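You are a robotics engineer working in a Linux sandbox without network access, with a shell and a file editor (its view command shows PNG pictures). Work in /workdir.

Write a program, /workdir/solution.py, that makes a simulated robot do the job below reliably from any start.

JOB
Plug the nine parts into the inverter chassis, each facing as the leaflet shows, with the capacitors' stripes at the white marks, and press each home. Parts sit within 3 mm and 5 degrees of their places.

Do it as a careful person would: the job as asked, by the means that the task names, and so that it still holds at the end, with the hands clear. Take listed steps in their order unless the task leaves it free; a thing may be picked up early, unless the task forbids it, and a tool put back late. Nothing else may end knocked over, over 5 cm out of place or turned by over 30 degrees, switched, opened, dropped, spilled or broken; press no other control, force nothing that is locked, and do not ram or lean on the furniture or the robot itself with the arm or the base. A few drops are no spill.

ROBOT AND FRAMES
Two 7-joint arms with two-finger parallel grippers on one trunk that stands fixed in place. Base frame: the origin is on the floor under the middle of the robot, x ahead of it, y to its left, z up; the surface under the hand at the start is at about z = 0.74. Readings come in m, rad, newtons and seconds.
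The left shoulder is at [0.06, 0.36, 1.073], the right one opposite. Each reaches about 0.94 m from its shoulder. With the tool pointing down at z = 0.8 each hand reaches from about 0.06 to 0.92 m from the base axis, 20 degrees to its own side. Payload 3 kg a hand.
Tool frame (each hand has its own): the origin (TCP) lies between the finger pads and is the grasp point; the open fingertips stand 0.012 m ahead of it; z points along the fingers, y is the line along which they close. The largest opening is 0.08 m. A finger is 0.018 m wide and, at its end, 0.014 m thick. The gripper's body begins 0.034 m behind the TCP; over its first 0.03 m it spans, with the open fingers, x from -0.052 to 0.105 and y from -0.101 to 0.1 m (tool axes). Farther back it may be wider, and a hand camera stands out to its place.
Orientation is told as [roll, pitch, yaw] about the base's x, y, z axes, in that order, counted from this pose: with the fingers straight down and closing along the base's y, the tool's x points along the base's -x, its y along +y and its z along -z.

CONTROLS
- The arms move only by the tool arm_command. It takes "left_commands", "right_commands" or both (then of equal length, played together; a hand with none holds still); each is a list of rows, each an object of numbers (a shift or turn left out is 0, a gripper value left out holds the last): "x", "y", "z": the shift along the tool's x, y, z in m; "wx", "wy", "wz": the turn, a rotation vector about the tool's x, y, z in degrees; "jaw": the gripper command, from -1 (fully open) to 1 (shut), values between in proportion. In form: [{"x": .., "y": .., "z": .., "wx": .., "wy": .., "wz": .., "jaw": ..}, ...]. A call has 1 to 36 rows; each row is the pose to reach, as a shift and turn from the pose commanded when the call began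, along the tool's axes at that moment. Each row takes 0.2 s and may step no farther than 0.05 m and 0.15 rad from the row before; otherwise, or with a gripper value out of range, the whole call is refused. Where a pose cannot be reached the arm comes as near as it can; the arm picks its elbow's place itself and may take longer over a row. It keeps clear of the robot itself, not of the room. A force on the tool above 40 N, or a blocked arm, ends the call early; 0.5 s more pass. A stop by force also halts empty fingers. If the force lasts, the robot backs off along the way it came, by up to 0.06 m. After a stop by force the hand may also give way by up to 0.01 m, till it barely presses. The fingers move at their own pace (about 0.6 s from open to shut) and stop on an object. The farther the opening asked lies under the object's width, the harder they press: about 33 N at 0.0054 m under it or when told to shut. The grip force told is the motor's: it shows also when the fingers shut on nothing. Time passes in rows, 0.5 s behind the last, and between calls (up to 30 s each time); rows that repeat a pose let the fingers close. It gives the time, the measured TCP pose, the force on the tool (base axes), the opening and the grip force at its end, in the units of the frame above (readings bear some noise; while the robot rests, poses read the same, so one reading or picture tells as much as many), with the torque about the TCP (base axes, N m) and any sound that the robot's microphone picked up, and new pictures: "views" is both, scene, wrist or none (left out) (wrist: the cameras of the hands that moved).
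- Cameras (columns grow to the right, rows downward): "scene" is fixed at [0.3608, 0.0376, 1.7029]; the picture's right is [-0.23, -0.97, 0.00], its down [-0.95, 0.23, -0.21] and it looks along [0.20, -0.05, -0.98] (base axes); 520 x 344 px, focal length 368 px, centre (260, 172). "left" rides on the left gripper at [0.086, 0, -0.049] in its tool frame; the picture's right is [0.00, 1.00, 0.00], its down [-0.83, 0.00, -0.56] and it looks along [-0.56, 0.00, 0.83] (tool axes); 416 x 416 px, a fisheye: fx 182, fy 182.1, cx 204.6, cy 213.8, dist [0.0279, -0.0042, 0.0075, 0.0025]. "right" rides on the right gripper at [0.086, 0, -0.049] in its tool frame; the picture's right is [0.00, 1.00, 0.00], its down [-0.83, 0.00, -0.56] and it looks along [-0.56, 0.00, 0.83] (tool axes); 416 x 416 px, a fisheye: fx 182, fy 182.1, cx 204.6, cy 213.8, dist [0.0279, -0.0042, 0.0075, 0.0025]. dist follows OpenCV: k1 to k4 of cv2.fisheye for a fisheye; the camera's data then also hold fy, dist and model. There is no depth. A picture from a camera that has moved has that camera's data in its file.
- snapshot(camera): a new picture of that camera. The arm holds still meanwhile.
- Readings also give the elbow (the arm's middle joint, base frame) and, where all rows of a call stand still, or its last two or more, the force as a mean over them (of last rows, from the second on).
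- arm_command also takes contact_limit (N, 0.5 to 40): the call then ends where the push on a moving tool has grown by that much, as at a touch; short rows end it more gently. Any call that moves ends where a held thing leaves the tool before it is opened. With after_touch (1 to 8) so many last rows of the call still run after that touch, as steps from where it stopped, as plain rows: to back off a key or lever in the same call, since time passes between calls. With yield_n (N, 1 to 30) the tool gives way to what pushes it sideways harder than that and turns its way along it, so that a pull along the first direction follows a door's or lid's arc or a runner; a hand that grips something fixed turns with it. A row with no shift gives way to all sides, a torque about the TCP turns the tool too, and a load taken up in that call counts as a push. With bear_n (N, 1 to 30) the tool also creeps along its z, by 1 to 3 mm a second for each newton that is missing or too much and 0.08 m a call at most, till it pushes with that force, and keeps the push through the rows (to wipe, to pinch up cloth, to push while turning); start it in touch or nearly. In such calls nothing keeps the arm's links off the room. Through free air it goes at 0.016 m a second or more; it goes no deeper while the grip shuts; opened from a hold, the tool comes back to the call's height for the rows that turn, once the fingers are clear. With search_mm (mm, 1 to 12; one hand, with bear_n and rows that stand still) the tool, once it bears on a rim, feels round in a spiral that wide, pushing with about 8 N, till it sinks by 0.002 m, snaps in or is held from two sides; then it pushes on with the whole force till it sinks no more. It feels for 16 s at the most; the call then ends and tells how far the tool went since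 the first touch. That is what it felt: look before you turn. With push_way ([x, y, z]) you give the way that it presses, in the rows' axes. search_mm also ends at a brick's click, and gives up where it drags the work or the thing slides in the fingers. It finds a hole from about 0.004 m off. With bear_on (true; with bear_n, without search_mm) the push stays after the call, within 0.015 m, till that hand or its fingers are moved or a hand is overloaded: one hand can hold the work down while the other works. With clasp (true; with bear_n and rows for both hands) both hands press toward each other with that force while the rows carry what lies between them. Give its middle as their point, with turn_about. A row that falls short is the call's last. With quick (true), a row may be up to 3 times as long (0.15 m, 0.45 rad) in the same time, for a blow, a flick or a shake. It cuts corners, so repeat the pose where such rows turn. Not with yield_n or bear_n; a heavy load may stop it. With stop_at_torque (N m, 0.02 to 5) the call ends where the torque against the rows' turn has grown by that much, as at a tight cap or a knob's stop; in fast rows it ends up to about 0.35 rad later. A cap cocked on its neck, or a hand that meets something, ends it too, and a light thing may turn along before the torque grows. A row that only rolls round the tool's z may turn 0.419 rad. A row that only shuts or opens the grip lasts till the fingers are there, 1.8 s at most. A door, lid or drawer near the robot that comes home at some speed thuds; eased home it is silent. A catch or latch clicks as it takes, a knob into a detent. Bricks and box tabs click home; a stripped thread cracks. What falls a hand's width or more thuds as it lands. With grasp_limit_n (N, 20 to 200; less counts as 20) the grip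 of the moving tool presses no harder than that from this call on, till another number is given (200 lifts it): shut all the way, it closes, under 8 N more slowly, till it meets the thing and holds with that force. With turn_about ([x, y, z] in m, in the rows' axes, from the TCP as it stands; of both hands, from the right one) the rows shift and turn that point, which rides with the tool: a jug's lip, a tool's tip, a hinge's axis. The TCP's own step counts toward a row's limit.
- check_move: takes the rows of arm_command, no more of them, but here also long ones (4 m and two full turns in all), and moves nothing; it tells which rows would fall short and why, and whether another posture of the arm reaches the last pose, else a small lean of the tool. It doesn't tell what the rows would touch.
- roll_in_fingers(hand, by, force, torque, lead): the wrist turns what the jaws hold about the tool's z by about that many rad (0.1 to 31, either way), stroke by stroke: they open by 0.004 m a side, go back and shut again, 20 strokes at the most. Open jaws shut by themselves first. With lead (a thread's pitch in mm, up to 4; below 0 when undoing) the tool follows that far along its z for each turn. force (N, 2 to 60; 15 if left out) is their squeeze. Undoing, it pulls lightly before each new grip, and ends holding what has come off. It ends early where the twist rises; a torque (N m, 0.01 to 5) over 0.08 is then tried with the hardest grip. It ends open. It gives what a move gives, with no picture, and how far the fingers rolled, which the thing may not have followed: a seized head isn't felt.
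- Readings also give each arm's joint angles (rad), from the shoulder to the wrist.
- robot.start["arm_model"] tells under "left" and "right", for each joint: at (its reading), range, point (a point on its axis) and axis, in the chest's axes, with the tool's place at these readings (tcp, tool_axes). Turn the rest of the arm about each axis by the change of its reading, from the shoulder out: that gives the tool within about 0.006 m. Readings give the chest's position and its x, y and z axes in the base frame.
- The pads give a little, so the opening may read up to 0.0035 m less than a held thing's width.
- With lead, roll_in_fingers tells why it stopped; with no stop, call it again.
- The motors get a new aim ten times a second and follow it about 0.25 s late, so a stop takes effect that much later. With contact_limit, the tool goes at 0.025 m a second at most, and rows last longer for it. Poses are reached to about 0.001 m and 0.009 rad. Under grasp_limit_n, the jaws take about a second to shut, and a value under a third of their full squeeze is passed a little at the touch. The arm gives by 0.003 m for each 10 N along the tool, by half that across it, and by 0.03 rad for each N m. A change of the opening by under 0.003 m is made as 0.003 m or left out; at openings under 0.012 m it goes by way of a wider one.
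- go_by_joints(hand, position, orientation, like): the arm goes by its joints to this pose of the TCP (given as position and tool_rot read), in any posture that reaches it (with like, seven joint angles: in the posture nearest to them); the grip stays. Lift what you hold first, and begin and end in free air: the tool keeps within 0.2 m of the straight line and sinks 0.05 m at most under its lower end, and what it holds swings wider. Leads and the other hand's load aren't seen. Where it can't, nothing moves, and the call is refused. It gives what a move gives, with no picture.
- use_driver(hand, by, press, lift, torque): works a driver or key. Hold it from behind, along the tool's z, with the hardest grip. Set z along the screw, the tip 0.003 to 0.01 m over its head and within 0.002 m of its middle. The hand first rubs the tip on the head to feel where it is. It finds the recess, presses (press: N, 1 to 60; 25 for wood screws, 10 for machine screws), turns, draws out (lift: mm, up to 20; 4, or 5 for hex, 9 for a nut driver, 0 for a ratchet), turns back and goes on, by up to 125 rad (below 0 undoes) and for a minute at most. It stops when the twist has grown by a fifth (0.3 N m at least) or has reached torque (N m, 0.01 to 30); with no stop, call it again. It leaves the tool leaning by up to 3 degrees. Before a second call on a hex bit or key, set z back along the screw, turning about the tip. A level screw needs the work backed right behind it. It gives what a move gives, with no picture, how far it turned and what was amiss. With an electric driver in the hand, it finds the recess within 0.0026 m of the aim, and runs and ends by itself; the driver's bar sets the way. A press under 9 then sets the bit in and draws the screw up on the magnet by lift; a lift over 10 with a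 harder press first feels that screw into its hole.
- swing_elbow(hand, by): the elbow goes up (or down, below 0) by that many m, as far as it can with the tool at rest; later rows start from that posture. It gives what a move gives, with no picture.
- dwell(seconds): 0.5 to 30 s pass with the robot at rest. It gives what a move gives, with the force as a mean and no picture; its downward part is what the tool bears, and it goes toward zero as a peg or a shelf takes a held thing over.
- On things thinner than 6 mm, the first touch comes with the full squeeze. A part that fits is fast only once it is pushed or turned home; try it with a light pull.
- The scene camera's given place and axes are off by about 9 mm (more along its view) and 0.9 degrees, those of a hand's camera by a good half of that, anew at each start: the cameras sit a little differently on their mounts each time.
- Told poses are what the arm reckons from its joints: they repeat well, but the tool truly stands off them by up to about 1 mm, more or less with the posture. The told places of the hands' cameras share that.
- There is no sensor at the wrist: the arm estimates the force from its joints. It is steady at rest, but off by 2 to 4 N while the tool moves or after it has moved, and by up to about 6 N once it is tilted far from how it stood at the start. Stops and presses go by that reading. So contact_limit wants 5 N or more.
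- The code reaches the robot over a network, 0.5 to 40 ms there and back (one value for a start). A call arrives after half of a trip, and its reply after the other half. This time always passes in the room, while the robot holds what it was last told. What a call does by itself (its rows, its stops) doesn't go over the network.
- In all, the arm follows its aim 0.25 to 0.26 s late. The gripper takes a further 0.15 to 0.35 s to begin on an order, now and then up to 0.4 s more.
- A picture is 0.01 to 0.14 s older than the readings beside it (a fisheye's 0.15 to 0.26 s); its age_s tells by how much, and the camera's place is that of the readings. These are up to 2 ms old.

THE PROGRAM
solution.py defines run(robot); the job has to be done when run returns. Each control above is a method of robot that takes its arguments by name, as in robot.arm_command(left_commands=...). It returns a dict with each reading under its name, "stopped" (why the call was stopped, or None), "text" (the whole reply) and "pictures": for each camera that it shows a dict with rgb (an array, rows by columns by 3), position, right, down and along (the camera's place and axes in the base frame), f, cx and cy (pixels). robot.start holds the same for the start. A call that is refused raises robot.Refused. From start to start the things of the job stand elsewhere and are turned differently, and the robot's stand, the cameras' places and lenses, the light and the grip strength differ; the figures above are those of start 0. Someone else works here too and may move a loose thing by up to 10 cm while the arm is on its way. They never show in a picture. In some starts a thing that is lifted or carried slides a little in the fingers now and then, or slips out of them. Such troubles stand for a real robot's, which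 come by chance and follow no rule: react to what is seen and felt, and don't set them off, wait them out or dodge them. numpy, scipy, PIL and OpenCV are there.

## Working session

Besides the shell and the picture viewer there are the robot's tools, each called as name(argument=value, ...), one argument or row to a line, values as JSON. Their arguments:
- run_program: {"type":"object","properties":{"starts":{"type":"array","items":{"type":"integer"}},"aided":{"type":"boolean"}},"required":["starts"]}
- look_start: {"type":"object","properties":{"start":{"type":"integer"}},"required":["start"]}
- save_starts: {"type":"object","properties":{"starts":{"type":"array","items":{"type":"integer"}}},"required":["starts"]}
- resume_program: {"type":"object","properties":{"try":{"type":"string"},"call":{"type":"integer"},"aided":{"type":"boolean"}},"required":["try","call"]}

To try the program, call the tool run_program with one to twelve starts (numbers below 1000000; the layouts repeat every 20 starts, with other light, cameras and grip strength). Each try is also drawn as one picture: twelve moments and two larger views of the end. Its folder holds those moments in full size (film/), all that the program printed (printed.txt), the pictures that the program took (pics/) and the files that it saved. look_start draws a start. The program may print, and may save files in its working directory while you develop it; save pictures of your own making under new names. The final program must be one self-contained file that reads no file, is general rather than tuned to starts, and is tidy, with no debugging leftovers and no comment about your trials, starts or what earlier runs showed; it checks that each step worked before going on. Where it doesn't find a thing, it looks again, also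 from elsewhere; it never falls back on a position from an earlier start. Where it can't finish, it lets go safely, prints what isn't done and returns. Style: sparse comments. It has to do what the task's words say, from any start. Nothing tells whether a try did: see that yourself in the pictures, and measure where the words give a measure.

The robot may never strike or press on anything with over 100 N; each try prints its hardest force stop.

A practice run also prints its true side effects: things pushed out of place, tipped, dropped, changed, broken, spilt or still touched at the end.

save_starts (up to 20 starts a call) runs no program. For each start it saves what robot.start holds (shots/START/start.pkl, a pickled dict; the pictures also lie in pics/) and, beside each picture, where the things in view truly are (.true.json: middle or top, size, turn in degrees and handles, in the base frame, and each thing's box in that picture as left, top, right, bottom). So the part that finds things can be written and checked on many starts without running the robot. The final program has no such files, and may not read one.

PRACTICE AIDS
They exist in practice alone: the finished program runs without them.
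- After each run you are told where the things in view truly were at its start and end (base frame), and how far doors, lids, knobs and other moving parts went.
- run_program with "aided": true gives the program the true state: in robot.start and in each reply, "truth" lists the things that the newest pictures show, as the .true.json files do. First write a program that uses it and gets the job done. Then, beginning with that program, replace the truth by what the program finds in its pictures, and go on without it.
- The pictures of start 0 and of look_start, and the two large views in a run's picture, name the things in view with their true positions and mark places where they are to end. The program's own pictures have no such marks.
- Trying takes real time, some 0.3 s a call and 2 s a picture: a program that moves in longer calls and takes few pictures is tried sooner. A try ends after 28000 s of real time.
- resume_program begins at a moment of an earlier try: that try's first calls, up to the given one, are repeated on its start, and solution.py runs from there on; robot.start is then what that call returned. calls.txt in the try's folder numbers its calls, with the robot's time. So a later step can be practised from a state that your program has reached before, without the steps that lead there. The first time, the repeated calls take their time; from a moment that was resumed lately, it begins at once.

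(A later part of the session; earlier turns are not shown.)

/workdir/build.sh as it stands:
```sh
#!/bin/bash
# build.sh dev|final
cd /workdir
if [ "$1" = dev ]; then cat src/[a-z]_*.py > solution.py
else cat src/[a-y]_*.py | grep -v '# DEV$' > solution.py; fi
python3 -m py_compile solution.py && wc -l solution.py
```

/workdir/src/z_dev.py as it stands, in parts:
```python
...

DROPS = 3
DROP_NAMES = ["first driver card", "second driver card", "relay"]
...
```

```bash
cd /workdir && cat src/e_arm.py src/f_plan.py
```

```text
# ---------------------------------------------------------------- the arms

DOWN = np.diag([-1.0, 1.0, -1.0])
WIDE_OPEN = 0.08
WRIST_POINTS = 0.07 * np.r_[[-UP], np.c_[circle(0, 0, 0.7, 8), np.full(8, -0.7)], np.c_[circle(0, 0, 1, 8), np.zeros(8)]]


class Trouble(Exception):
    """A step didn't go as it should."""


def attitude(R):
    """A tool's lean, as a turn vector, and its spin about its own axis."""
    lean = aligning(UP, -R[:, 2])
    return turn_vector(lean), np.radians(Pose(R=lean.T @ R @ DOWN).yaw)


def lean_of(turns):
    return np.arccos(np.clip(-turns[..., 2, 2], -1, 1))


def jaw_for(opening):
    return 1 - 2 * min(opening, WIDE_OPEN) / WIDE_OPEN


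def wrapped(angle):
    return (angle + np.pi) % (2 * np.pi) - np.pi


class Arm:
    def __init__(self, robot, side):
        self.robot, self.side, self.sign = robot, side, 1 if side == "left" else -1
        model = robot.start["arm_model"][side]
        self.shoulder = np.add(robot.start["chest position"], model["point"][0])
        self.roll_middle, self.roll_span = np.mean(model["range"][6]), np.ptp(model["range"][6]) / 2
        self.rest_pose = Pose((0.40, 0.50 * self.sign, 1.03), DOWN)
        self.easy_joints = [0, 0, 0, 2.3, 0, 0.9, 0]
        self.reply, self.mount, self.tangled, self.idle_force = robot.start, np.zeros(6), False, 0.0

    def reading(self, name):
        return np.array(self.reply[f"{self.side}_{name}"], float)

    @property
    def pose(self):
        return Pose(self.reading("position"), Rotation.from_euler("xyz", self.reading("tool_rot")).as_matrix() @ DOWN)

    @property
    def width(self):
        return float(self.reading("width"))

    def view(self, picture):
        return View(picture, self.mount, (Shape(fingers(self.width, 1.5) + PALM), self.pose))

    def posture(self, places, turns):
        """Roughly, with the elbow up: the reach, the wrist's bend and place, the last joint's angle from its middle."""
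        pointing = turns[..., 2]
        back = places - 0.207 * pointing - self.shoulder
        reach = np.linalg.norm(back, axis=-1)
        ahead, aside = unit(back), unit(np.cross(UP, back))
        span = np.clip(reach - 0.07, 0.2, 0.715)[..., None]
        dip = np.arccos((span ** 2 + 0.393 ** 2 - 0.327 ** 2) / (2 * 0.393 * span)) + 0.21
        hinge = np.cross(np.cos(dip) * ahead + np.sin(dip) * np.cross(aside, ahead), pointing)
        bend = (hinge * aside).sum(-1)
        hinge = hinge + 0.15 * aside
        wrist = back + self.shoulder + 0.088 * unit(np.cross(hinge, pointing))
        roll = self.sign * np.arctan2(-(hinge * turns[..., 0]).sum(-1), (hinge * turns[..., 1]).sum(-1))
        return reach, bend, wrist, wrapped(roll - self.roll_middle)

    @property
    def roll(self):
        return self.posture(self.pose.p, self.pose.R)[3]

    def wrist_gaps(self, relief, places, turns):
        return relief.gaps(relief.wide, self.posture(places, turns)[2][:, None] + WRIST_POINTS)

    def strain(self, places, turns):
        """A cost for how awkward tool poses are."""
        reach, bend, _, roll = self.posture(places, turns)
        lean = lean_of(turns)
        excess = [(reach - 0.70) / 0.045, (0.40 - reach) / 0.04, (0.1 - bend) / 0.15,
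                  (abs(roll) - self.roll_span + 0.5 + 0.3 * lean) / 0.25]
        return (np.maximum(excess, 0) ** 2).sum(0) + reach + (lean / 0.5) ** 2 + 0.02 * abs(roll)

    def facing(self, place, roll):
        """The upright tool pose at a place with the last joint so many degrees from its middle."""
        x, y, _ = place - self.shoulder
        return Pose(place, turn(UP * (np.arctan2(y, x) + self.sign * (self.roll_middle + np.radians(roll)))) @ DOWN)

    def route(self, a, b, pace, swing):
        """Tool poses on the way from a to b, wide of the shoulder and spinning the way that the last joint allows."""
        (lean_a, spin_a), (lean_b, spin_b) = attitude(a.R), attitude(b.R)
        line = np.linspace(a.p, b.p, 41) - self.shoulder
        radii = np.linalg.norm(line[:, :2], axis=1)
        line[:, :2] *= np.maximum(min(0.38, radii[0], radii[-1]) / radii, 1)[:, None]
        way = np.r_[0, np.cumsum(np.linalg.norm(np.diff(line, axis=0), axis=1) + 1e-9)]

        def poses(spin, count):
            share = np.linspace(0, 1, count + 1)[:, None]
            return (self.shoulder + np.hstack([np.interp(share * way[-1], way, column) for column in line.T]),
                    turn(lean_a + share * (lean_b - lean_a)) @ turn((spin_a + share * spin) * UP) @ DOWN)

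        spin, leaning = wrapped(spin_b - spin_a), np.linalg.norm(lean_b - lean_a)
        if abs(spin) + leaning + 5 * np.linalg.norm(b.p[:2] - a.p[:2]) > 0.2:
            spin = min((spin + lap * 2 * np.pi for lap in (0, 1, -1)),
                       key=lambda s: abs(np.unwrap(self.posture(*poses(s, 24))[3])).max() + 0.01 * abs(s))
        steps = max(way[-1] / pace, (abs(spin) + leaning) / swing)
        return tuple(column[1:] for column in poses(spin, int(steps) + 1))

    def path(self, stations, pace, swing):
        legs = zip([self.pose] + stations, stations)
        return [[Pose(*pose) for pose in zip(*self.route(a, b, pace, swing))] for a, b in legs]

    def rows(self, poses):
        start, rows, swing = self.pose, [], np.zeros(3)
        for pose in poses:
            twist = start.twist_to(pose)
            swing = min(twist[3:], twist[3:] - 2 * np.pi * unit(twist[3:]), key=lambda w: np.linalg.norm(w - swing))
            rows.append(dict(zip(("x", "y", "z", "wx", "wy", "wz"), np.r_[twist[:3], np.degrees(swing)].tolist())))
        return rows

    def call(self, control, **arguments):
        try:
            self.reply = control(**arguments)
        except self.robot.Refused as refusal:
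            self.tangled = True
            raise Trouble(f"the {self.side} arm refuses: {refusal}") from None
        return self.reply

    def command(self, rows, **options):
        return self.call(self.robot.arm_command, **{f"{self.side}_commands": rows}, **options)

    def can_follow(self, stations):
        rows = self.rows(sum(self.path(stations, 0.3, 0.5), []))
        try:
            text = self.robot.check_move(**{f"{self.side}_commands": rows[:36]})["text"]
        except self.robot.Refused:
            note("refused")  # DEV
            return False
        note("check", len(rows), text)  # DEV
        return "would fall short" not in text

    def follow(self, stations, opening=None, **options):
        """Moves through the stations, pausing at each; gives why it stopped early, if it did."""
        poses = sum((leg + leg[-1:] for leg in self.path(stations, 0.035, 0.12)), [])
        while poses:
            rows = self.rows(poses[:35])
            rows = list(itertools.takewhile(lambda row: np.linalg.norm([row["wx"], row["wy"], row["wz"]]) < 175, rows))
            if opening is not None:
                rows[0]["jaw"] = jaw_for(opening)
            if self.command(rows + rows[-1:], **options)["stopped"]:
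                return self.reply["stopped"]
            poses = poses[len(rows):]
        return None

    def move(self, stations, opening=None, within=6 * MM, **options):
        """Moves through the stations and makes sure of reaching the last."""
        for _ in range(3):
            stopped = self.follow(stations, opening, **options)
            if stopped:
                raise Trouble(f"the {self.side} arm {stopped}")
            if self.pose.is_near(stations[-1], within, 1.2):
                return
            note("miss", self.pose.twist_to(stations[-1]))  # DEV
            if not self.pose.is_near(stations[-1], 0.025, 12):
                break
            stations = stations[-1:]
        if not self.pose.is_near(stations[-1], within + 2 * MM, 2.3):
            self.tangled = True
            raise Trouble(f"the {self.side} arm doesn't reach its aim")

    def untangle(self):
        """Rises and goes to rest by the joints, in an easy posture."""
        self.follow([self.pose.shifted(max(self.rest_pose.p[2] - self.pose.p[2], 0) * UP)])
        if self.pose.p[2] > TABLE_TOP + 0.2:
            self.call(self.robot.go_by_joints, hand=self.side, position=self.rest_pose.p.tolist(),
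                      orientation=[0, 0, 0], like=self.easy_joints)
        self.tangled = False

    def set_jaws(self, opening):
        self.command([{"jaw": jaw_for(opening)}])

    def press(self, force, **options):
        """Bears straight down with a force, then eases off; true if something snapped home."""
        down = (-self.pose.R[2]).tolist()
        reply = self.command([{}] * 6, bear_n=force, push_way=down, **options)
        note("press", force, reply["t"], reply.get("heard"), self.reading("wrist_force"), reply["stopped"])  # DEV
        if np.linalg.norm(self.reading("wrist_force")) > 7:
            self.command([{}] * 6, bear_n=1, push_way=down)
        return "snap" in str(reply.get("heard"))

    def pull(self):
        """Draws up a little; if that meets resistance, goes back and is false."""
        start = self.pose
        self.follow([start.shifted(8 * MM * UP)])
        free = self.reading("wrist_force")[2] > self.idle_force - 5
        note("pull", free, self.reading("wrist_force"), self.idle_force)  # DEV
        if not free:
            self.follow([start], contact_limit=20)
        return free


# ---------------------------------------------------------------- choosing grasps and places

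SPARE = 5 * MM
BARE_TABLE = Relief([])


class Grasps:
    """Tool poses in a part's frame, each with the width that it takes, the opening for it and a cost."""

    def __init__(self, places, turns, widths, openings, costs):
        self.columns = places, turns, widths, openings, costs
        self.places, self.turns, self.widths, self.openings, self.costs = self.columns

    def __getitem__(self, which):
        return Grasps(*(column[which] for column in self.columns))

    def __len__(self):
        return len(self.costs)

    def at(self, pose):
        return pose(self.places), pose.R @ self.turns

    def dearer(self, by):
        return Grasps(*self.columns[:-1], self.costs + by)

    def clear_at(self, pose, relief):
        """Those that leave the hand clear of everything with the part at a pose; close calls cost more."""
        turns = self.at(pose)[1]
        some = self[(turns[:, 2, 2] < -0.45) & (abs(turns[:, 2, 1]) < 0.43) & (self.openings < WIDE_OPEN)]
        places, turns = some.at(pose)
        gaps = relief.clearance(places, turns, some.openings)
        return some.dearer(np.maximum(1 - gaps / (5 * MM), 0) ** 2 + 8 * turns[:, 2, 1] ** 2)[gaps > 1.2 * MM]


def variants(places, turns, widths, costs, flips=((1, 1, 1), (-1, -1, 1))):
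    """Each grasp either way round, with room to spare beside the part and, dearer, with half of that."""
    return Grasps(*map(np.concatenate, zip(*(
        (places, turns * flip, widths, widths + spare, costs + extra)
        for spare, extra in ((2 * SPARE, 0), (SPARE, 1.5)) for flip in flips))))


def pinch_grasps(kind, frame, size):
    length, width, height = size
    side = 2 if kind is CAPACITOR else 2 * (length // 4 + 3)
    u, v, angle = (g.ravel() for g in np.meshgrid(
        np.arange(-side, side + 1, 2), np.arange(height / 2 + 8, -height / 2 - 9, -2), np.radians(range(-180, 180, 5))))

    def on_pad(points):
        du, dv = np.float32(points[:, 0] - u[:, None]), np.float32(points[:, 1] - v[:, None])
        sin, cos = np.float32(np.sin(angle)[:, None]), np.float32(np.cos(angle)[:, None])
        return abs(du * cos + dv * sin), du * sin - dv * cos

    face = ((np.indices((12, 12)).reshape(2, -1).T + 0.5) / 12 - 0.5) * (length, height)
    touch = np.clip(9.5 - np.abs(on_pad(face)), 0, 1).prod(0)
    full = min(length, 18) * min(height, 18)
    cover = np.minimum(touch.mean(1) * length * height / full, 1)
    lever = touch @ face[:, 0] / (touch.sum(1) + 1e-6) + frame.p @ frame.R[:, 0] / MM
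    costs = 2.5 * (1 - cover) ** 2 + 25 * np.maximum(0.3 - cover, 0) + 1 - full / 324 + (lever / 7) ** 2 + (u / 20) ** 2

    points = frame.local(outline_points(kind.shape.prisms, 4 * MM))[:, [0, 2, 1]] / MM
    hull, proud = points[ConvexHull(points[:, :2]).vertices], points[abs(points[:, 2]) > width / 2 + 1.5]
    sideways, ahead = on_pad(proud)
    good = (cover > 0.12) & (costs < 7) & (on_pad(hull)[1] > -32).all(1) & ((sideways > 12) | (ahead > 10.5)).all(1)

    turns = turn(np.outer(np.pi - angle[good], (0, 1, 0)))
    places = frame((np.c_[u, 0 * u, v][good] - 3 * turns[..., 2]) * MM)
    return places, frame.R @ turns, np.full(len(places), width * MM), costs[good]


@functools.lru_cache(None)
def firm_grasps(kind):
    return variants(*map(np.concatenate, zip(*(pinch_grasps(kind, *hold) for hold in kind.holds))))


def rough_grasps(shape, pose):
    """Upright grasps on whatever of a body sticks up, dearer where it slopes or the touching spots are askew."""
    points, found = pose(np.r_[shape.skin(2 * MM)[0], outline_points(shape.prisms, MM)]), []
    centre = pose(shape.centre)
    for yaw, x in itertools.product(range(0, 180, 10), range(-24, 25, 4)):
        R = about("z", yaw) @ DOWN
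        q = (points - centre) @ R / MM - (x, 0, 0)
        for depth in range(4, 21, 2):
            tip = q[:, 2].min() + depth
            held, near = (q[(abs(q[:, 0]) < 9 + extra) & (q[:, 2] < tip + extra)] for extra in (-1, 1.5))
            if len(held) > 20 and np.ptp(held[:, 1]) > 6:
                a, b = held[held[:, 1] < held[:, 1].min() + 0.7].mean(0), held[held[:, 1] > held[:, 1].max() - 0.7].mean(0)
                width = np.ptp(near[:, 1])
                slope, skew = (width - np.ptp(held[:, 1])) / 5, np.linalg.norm((b - a)[::2]) / width
                place = centre + R @ (x, near[:, 1].min() + width / 2, tip - 12) * MM
                cost = 20 * slope ** 2 + 40 * skew ** 2 + abs(x) / 6 + 16 / depth
                found.append((pose.local(place), pose.R.T @ R, width * MM, cost))
    return variants(*map(np.array, zip(*found)))


class Plan:
    """One hand takes a part and brings it to a seat on a base, or on the table."""

    def __init__(self, cost, arm, grasp, base, seat):
        self.cost, self.arm, self.base, self.seat = cost, arm, base, seat
        self.grasp, self.width, self.opening = Pose(grasp.places, grasp.turns), grasp.widths, grasp.openings
        self.stage, self.rough = (base, *seat.R[2].round(1)), False

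    @property
    def goal(self):
        return self.seat if self.base is None else self.base.pose @ self.seat

    def is_clear(self, grasp, relief, least):
        tool = self.goal @ grasp
        return relief.clearance(tool.p[None], tool.R[None], self.opening[None])[0] > least


class Planner:
    """Finds ways to bring a part home or else to a handier place."""

    def __init__(self, scene, arms, part):
        self.scene, self.part, self.both = scene, part, arms
        self.arms = [part.base] if part.held else arms
        self.relief, self.out_of_reach = scene.relief(part), []
        self.home = scene.chassis.pose @ part.socket if scene.chassis.known else part.pose
        if part.held:
            grasp = part.seat.inverse()
            self.grasps = variants(grasp.p[None], grasp.R[None], np.array([part.width]), np.zeros(1), flips=[1])
        else:
            self.grasps = self.usable(firm_grasps(part.kind))

    def usable(self, grasps):
        grasps = grasps.clear_at(self.part.pose, self.relief)
        for failed in self.part.failed_grasps:
            grasps = grasps.dearer(1.5 * ((grasps.turns * failed.R).sum((1, 2)) > 2.85))
        return grasps

    def effort(self, arm, grasps, pose):
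        places, turns = grasps.at(pose)
        barred = arm.wrist_gaps(self.relief, places, turns) < 5 * MM
        for other, tool in self.out_of_reach:
            if other is arm:
                barred |= (np.linalg.norm(places - tool.p, axis=1) < 0.05) & ((turns * tool.R).sum((1, 2)) > 2.93)
        return arm.strain(places, turns) + 99 * barred

    def picks(self, arm, grasps):
        """The grasps, with the arm's effort in taking the part added to their costs."""
        return grasps if self.part.held else grasps.dearer(self.effort(arm, grasps, self.part.pose))

    def option(self, arm, picks, base, seat, extra):
        """The cheapest plan, if there is any, that takes the part to a seat; seats tried before cost more."""
        costs = picks.costs + self.effort(arm, picks, seat if base is None else base.pose @ seat)
        if not (costs < 60).any():
            return []
        plan = Plan(costs.min() + extra, arm, picks[costs.argmin()], base, seat)
        plan.cost += 6 * self.part.stages[plan.stage]
        return [plan]

    def still_to_do(self, pose):
        """A guess at the cost of the steps that follow once the part lies at a pose."""
        if pose.tilt < 10:
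            holds = [about("z", yaw) @ DOWN for yaw in (0, 180)]
            return 6 + min(arm.strain(pose.p, pose.R @ hold) + arm.strain(self.home.p, self.home.R @ hold)
                           for arm in self.both for hold in holds)
        # A card on its back has to be turned onto an edge first.
        x, y, _, steps = (*-pose.R[:, 0], 2) if self.part.kind is CARD and pose.R[2, 1] < -0.9 else (*pose.R[:, 2], 1)
        hold = about("z", np.degrees(np.arctan2(y, x))) @ about("y", min(50, pose.tilt / 2)) @ DOWN
        return 10 * steps + pose.tilt / 8 + min(arm.strain(pose.p, hold) for arm in self.both)

    def to_slot(self, base, seat, extra):
        """Pressing a part in wants a good hold and an upright hand."""
        goal = base.pose @ seat
        some = self.grasps.clear_at(goal, self.relief)
        some = some.dearer(0.6 * some.costs + 2 * np.maximum(lean_of(some.at(goal)[1]) / 0.3 - 1, 0) ** 2)
        return sum((self.option(arm, self.picks(arm, some), base, seat, extra) for arm in self.arms), [])

    def to_nest(self):
        part, relief, found = self.part, self.relief, []
        if part.holder.known and (part.held or np.linalg.norm(part.pose.p - part.holder.pose(part.nest.p)) > 5 * MM):
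            for seat in (part.nest, part.nest @ HALF_TURN):
                nest = part.holder.pose @ seat
                if relief.gaps(relief.exact, nest(part.shape.skin(4 * MM)[0])) > -10 * MM:
                    found += self.to_slot(part.holder, seat, self.still_to_do(nest) + 2)
        return found

    def to_table(self, grasps, rest, risk):
        part, found = self.part, []
        middle, depth = rest @ part.shape.centre * (1, 1, 0), (part.shape.corners @ rest[2]).min()
        lying = Pose(-middle - depth * UP, rest)
        grasps = grasps.clear_at(flat(*self.spots[0]) @ lying, BARE_TABLE)
        for arm in self.arms if len(grasps) else []:
            picks = self.picks(arm, grasps)
            picks = picks[np.argsort(picks.costs + 4 * lean_of(picks.at(lying)[1]) ** 2)[:200]]
            for (k, spot), yaw in itertools.product(enumerate(self.spots), range(0, 360, 30)):
                seat = flat(*spot, yaw) @ lying
                found += self.option(arm, picks, None, seat, self.still_to_do(seat) + risk + 0.2 * k)
        return found

    def spots(self):
        """A few well separated places on the table with much room round them."""
        room = ndimage.distance_transform_edt(self.relief.exact[2::4, 2::4] < TABLE_TOP + MM) * CELL
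        cost = (np.linalg.norm(GRID - (self.part.pose.p + self.home.p)[:2] / 2, axis=2)
                + 6 * np.maximum(0.15 - room, 0) + 5 * np.maximum(0.36 - GRID[..., 0], 0))
        spots = []
        for _ in range(5):
            spots.append(np.r_[GRID.reshape(-1, 2)[cost.argmin()], TABLE_TOP])
            cost[np.linalg.norm(GRID - spots[-1][:2], axis=2) < 0.12] = np.inf
        return spots

    def cheapest(self, plans):
        ranked = sorted(plans, key=lambda plan: plan.cost)
        return next((plan for plan in ranked if plan.is_clear(plan.grasp, self.relief, MM)), None)

    def best(self, homeward):
        """The easy way home, else the best detour, else any way to get the part out into the open, else None."""
        part = self.part
        plans = self.to_slot(self.scene.chassis, part.socket, 0) if homeward else []
        if all(plan.cost > 10 for plan in plans):
            plans += self.to_nest() + self.to_table(self.grasps, np.eye(3), 5)
            plans += sum((self.to_table(self.grasps, rest, 0) for rest in part.kind.steady), [])
        plan = self.cheapest(plans)
        if plan is None:
            plans = self.to_table(self.grasps, part.pose.R, 0)
            if not part.held:
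                plans += self.to_table(self.usable(rough_grasps(part.shape, part.pose)), part.pose.R, 2)
            plan = self.cheapest(plans)
            if plan:
                plan.rough = True
        return plan
```

```bash
cd /workdir && cat src/g_hands.py; cat brief.py
```

```text
# ---------------------------------------------------------------- moving about and looking

class Hands:
    """Both arms, of which one works while the other rests."""

    def __init__(self, robot, scene):
        self.robot, self.scene = robot, scene
        self.arms = [Arm(robot, "left"), Arm(robot, "right")]

    def view(self, arm, reply):
        view = arm.view(reply["pictures"][arm.side])
        keep(view, arm, reply['pictures'][arm.side]['rgb'])  # DEV
        return view.balance(self.scene.bodies())

    def look(self, arm):
        return self.view(arm, self.robot.snapshot(camera=arm.side))

    def headroom(self, arm, relief, places, turns, opening):
        """How far the hand and what it holds stay above everything at these poses."""
        gaps = [relief.clearance(places, turns, np.full(len(places), opening)), arm.wrist_gaps(relief, places, turns)]
        for part in self.scene.load(arm):
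            points = part.seat(part.shape.skin(4 * MM)[0])
            gaps.append(relief.gaps(relief.wide, places[:, None] + points @ turns.transpose(0, 2, 1)))
        return np.min(gaps, axis=0)

    def above(self, arm, pose, opening, relief):
        """The pose drawn back, square to the fingers' closing line, till it is clear of everything."""
        way = unit(UP - pose.R[2, 1] * pose.R[:, 1])
        for _ in range(3):
            pose = pose.shifted(way * max(0.02 - self.headroom(arm, relief, pose.p[None], pose.R[None], opening)[0], 0))
        return pose

    def give_way(self, arm):
        for other in self.arms:
            if other is not arm and np.linalg.norm(other.pose.p - other.rest_pose.p) > 0.02:
                self.travel(other, other.rest_pose)

    def travel(self, arm, goal, opening=None):
        """Goes up, across and down to the goal, or to as far above it as keeps the hand clear of everything."""
        if goal is not arm.rest_pose:
            self.give_way(arm)
        relief, start = self.scene.relief(*self.scene.load(arm)), arm.pose
        goal = self.above(arm, goal, opening or arm.width, relief)
        places, turns = arm.route(start, goal, 8 * MM, 0.07)
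        level = max((places[:, 2] - self.headroom(arm, relief, places, turns, width)).max() + 0.018
                    for width in (arm.width, opening or arm.width))
        corners = [pose.shifted(UP * (level - pose.p[2])) for pose in (start, goal) if level > pose.p[2] + MM]
        arm.move(corners + [goal], opening)
        arm.idle_force = arm.reading("wrist_force")[2]

    def circle_over(self, place, rolls=(-115, 0, 115), arm=None):
        """Pictures from several sides over a place, by the hand that holds something or else the nearer one."""
        arm = arm or min(self.arms, key=lambda a: (not self.scene.load(a), np.linalg.norm(place - a.shoulder)))
        offset = np.maximum(place, (0.3, -1, 0)) - arm.shoulder
        offset[:2] = unit(offset[:2]) * np.clip(np.linalg.norm(offset[:2]), 0.36, 0.74)
        views = []
        for roll in rolls[::-1] if arm.roll > 0 else rolls:
            self.travel(arm, arm.facing(arm.shoulder + offset, roll), None if self.scene.load(arm) else WIDE_OPEN)
            views.append(self.look(arm))
        return views

    def withdraw(self, arm):
        """Notes a part that has fallen, lets go of anything caught by mistake and lifts the hand clear."""
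        arm.call(self.robot.dwell, seconds=1.5)
        for part in self.scene.load(arm):
            if arm.width < part.width - 3 * MM:
                note("EVENT dropped", part.name, part.centre)  # DEV
                part.lose()
        if not self.scene.load(arm) and arm.width > 3 * MM and arm.reading("finger_force") > 10:
            arm.set_jaws(arm.width + 2 * SPARE)
        if arm.pose.p[2] < TABLE_TOP + 0.14:
            arm.move([arm.pose.shifted(0.04 * UP)], within=0.02)
        if arm.tangled:
            arm.untangle()


class Finder:
    """Finds the things, at first and after they have moved."""
    LOOKOUTS = [np.array([x, y, TABLE_TOP + 0.23]) for x in (0.38, 0.62) for y in (-0.5, -0.17, 0.17, 0.5)]

    def __init__(self, hands):
        self.hands, self.scene = hands, hands.scene
        self.album, self.leeway = [], 0.0

    def search(self, thing, examine, views):
        """Looks for a thing in the views and then from one place after another; true if its pose is known."""
        if not thing.known and not thing.missing and not (views and examine(thing, views)):
            thing.ruled_out = []
            spots = sorted(self.LOOKOUTS, key=lambda spot: np.linalg.norm(spot - thing.last_seen))
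            if not any(examine(thing, self.hands.circle_over(spot)) for spot in spots):
                print(f"{thing.name}: it isn't in sight")
                thing.missing = True
        return thing.known

    def calibrate(self, arm):
        """Finds how the hand's camera sits on its mount, from views of the chassis; true if that worked."""
        scene, hands, chassis = self.scene, self.hands, self.scene.chassis
        views = hands.circle_over(chassis.pose.p + 0.10 * UP, (-135, -45, 45, 135), arm)
        hands.travel(arm, arm.facing(arm.pose.p - 0.025 * UP, 90 * np.sign(arm.roll)) @ Pose(R=about("y", 22)))
        views.append(hands.look(arm))
        chassis.lose()
        centres = [chassis.last_seen * (1, 1, 0) + BOARD_TOP * UP] + scene.base_seeds(chassis, views[1:4:2])[:1]
        chassis.put(best(scene.match_base(chassis, views[1:4:2], centre) for centre in centres)[1])
        if scene.calibrate(views):
            self.album += views
            return True
        arm.mount[:] = 0
        return False

    def examine_chassis(self, chassis, views):
        for centre in self.scene.base_seeds(chassis, views):
            chassis.put(self.scene.match_base(chassis, views, centre)[1])
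            if all(arm.mount.any() or self.calibrate(arm) or self.calibrate(arm) for arm in self.hands.arms):
                return True
            chassis.lose()
        return False

    def examine_base(self, base, views):
        """Looks closely at the likeliest places of the chassis or a tray; true if it is at one of them."""
        scene = self.scene
        for centre in scene.base_seeds(base, views):
            close = self.hands.circle_over(centre + 0.11 * UP)
            self.album += close
            rivals = [other for other in scene.bases if not other.known and other.colour == base.colour]
            _, pose, found = best(scene.match_base(other, close, centre) + (other,) for other in rivals)
            found.put(pose)
            if not scene.track_base(found, close):
                found.lose()
                continue
            for part in scene.load(found):
                note("nest", part.name, scene.presence(part, part.pose, close))  # DEV
                if scene.presence(part, part.pose, close) < 0.2:
                    part.lose()
            if base.known:
                return True
        return False

    def sightings(self, part, views):
        """The poses at which the views may show a part, the likeliest first."""
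        scene = self.scene
        centres = [part.last_seen] + scene.part_seeds(part, views)
        note("seeds", part.name, np.array(centres))  # DEV
        matches = sorted((scene.match_part(part, views, centre) for centre in centres), key=lambda match: -match[0])
        return [pose for _, pose in matches if scene.presence(part, pose, views) > 0.15]

    def examine_part(self, part, views):
        """Looks closely at the likeliest places of a part; true if it is at one of them."""
        poses, enough = self.sightings(part, views), len(part.ruled_out) + 4
        while poses and len(part.ruled_out) < enough:
            pose = poses.pop(0)
            centre = pose(part.shape.centre)
            if all(np.linalg.norm(centre - other) > 0.015 for other in part.ruled_out):
                part.put(pose)
                close = self.hands.circle_over(centre + 0.055 * UP)
                if self.scene.identify(part, close):
                    note("found", part.name, part.centre, part.pose.yaw, part.pose.tilt)  # DEV
                    return True
                part.ruled_out.append(centre)
                poses = self.sightings(part, close)[:1] + poses
        return False

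    def survey(self):
        scene = self.scene
        self.album = [self.hands.view(arm, self.hands.robot.start) for arm in self.hands.arms]
        if not self.search(scene.chassis, self.examine_chassis, self.album[:2]):
            return
        for tray in scene.trays:
            self.search(tray, self.examine_base, self.album[:2] + self.album[2::3])
        scene.map_clutter(self.album)
        for part in scene.parts:
            if not part.known:
                self.examine_part(part, self.album[:2] + self.album[-6:])

    def review(self, place, suspects):
        """Looks round a place again, closely at the suspect parts, and finds what has moved."""
        scene = self.scene
        views = self.hands.circle_over(np.r_[place[:2], TABLE_TOP + 0.16])
        near = [t for t in scene.bases + scene.parts if t.known and np.linalg.norm(t.centre[:2] - place[:2]) < 0.2]
        for base in scene.bases:
            if base in near and not scene.track_base(base, views):
                base.lose()
        for base in scene.bases:
            self.search(base, self.examine_base, views)
        for part in scene.parts:
            if part in near and part.known and not part.held:
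                if part not in suspects:
                    trusted = scene.presence(part, part.pose, views) > -0.4
                else:
                    trusted = (part.undisturbed or part.pressed) and (
                        scene.track_part(part, views) or scene.presence(part, part.pose, views) > 0.3)
                if not trusted:
                    part.lose()
        for part in scene.parts:
            if not (part.known or part.missing or any(other.held for other in scene.parts)):
                self.examine_part(part, views)
        self.leeway = 0.15

    def check(self, thing, view):
        """Corrects the pose of a thing from one view, which may be less clear just after a review."""
        track = self.scene.track_part if isinstance(thing, Part) else self.scene.track_base
        if thing is not None and not track(thing, [view], self.leeway):
            raise Trouble(f"the {thing.name} isn't where it was")
import sys,glob,re
for r in sys.argv[1:]:
    for d in sorted(glob.glob(f'/workdir/runs/{r}*')):
        try: lines=open(d+'/notes.txt').read().splitlines()
        except Exception as e: print(e); continue
        print('==',d.split('/')[-1],lines[-1][7:40])
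        for l in lines:
            w=l.split(); k=w[2]; show=False
            nums=[float(x) for x in re.findall(r'-?\d+\.\d+',' '.join(w[3:]))]
            if k in('TROUBLE','refused','found','EVENT'): show=True
            elif k=='calibrate': show=nums[0]<0.55
            elif k=='miss': show=max(map(abs,nums[:3]))>2.5 or max(map(abs,nums[3:]))>1.5
            elif k=='check': show='every row' not in l
            elif k=='plan': show=' chassis ' not in l or nums[0]>7
            elif k=='press': show='snap' not in l
            elif k=='plug': show='True' not in l or max(map(abs,nums[:3]))>2.2 or max(map(abs,nums[3:6]))>2.5
            elif k=='nest': show=-0.6<nums[0]<0.5
            elif k=='held': show=nums[0]<0.5 or max(map(abs,nums[1:4]))>2 or max(map(abs,nums[4:7]))>3.5
            elif k=='track':
                if 'chassis' in l or 'tray' in l: show=nums[0]<0.54 or nums[1]<0.3 or (max(map(abs,nums[2:5]))>3.2)
                else: show=nums[0]<0.6 or nums[0]+nums[1]<1.0 or max(map(abs,nums[2:5]))>2.2 or max(map(abs,nums[5:8]))>3
            if show: print(l[7:190])
```

```bash
cd /workdir && sed -i 's/^DROPS = 3/DROPS = 0/; s/^DROP_NAMES = .*/DROP_NAMES = None/' src/z_dev.py && ./build.sh dev
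```

```text
1904 solution.py
```

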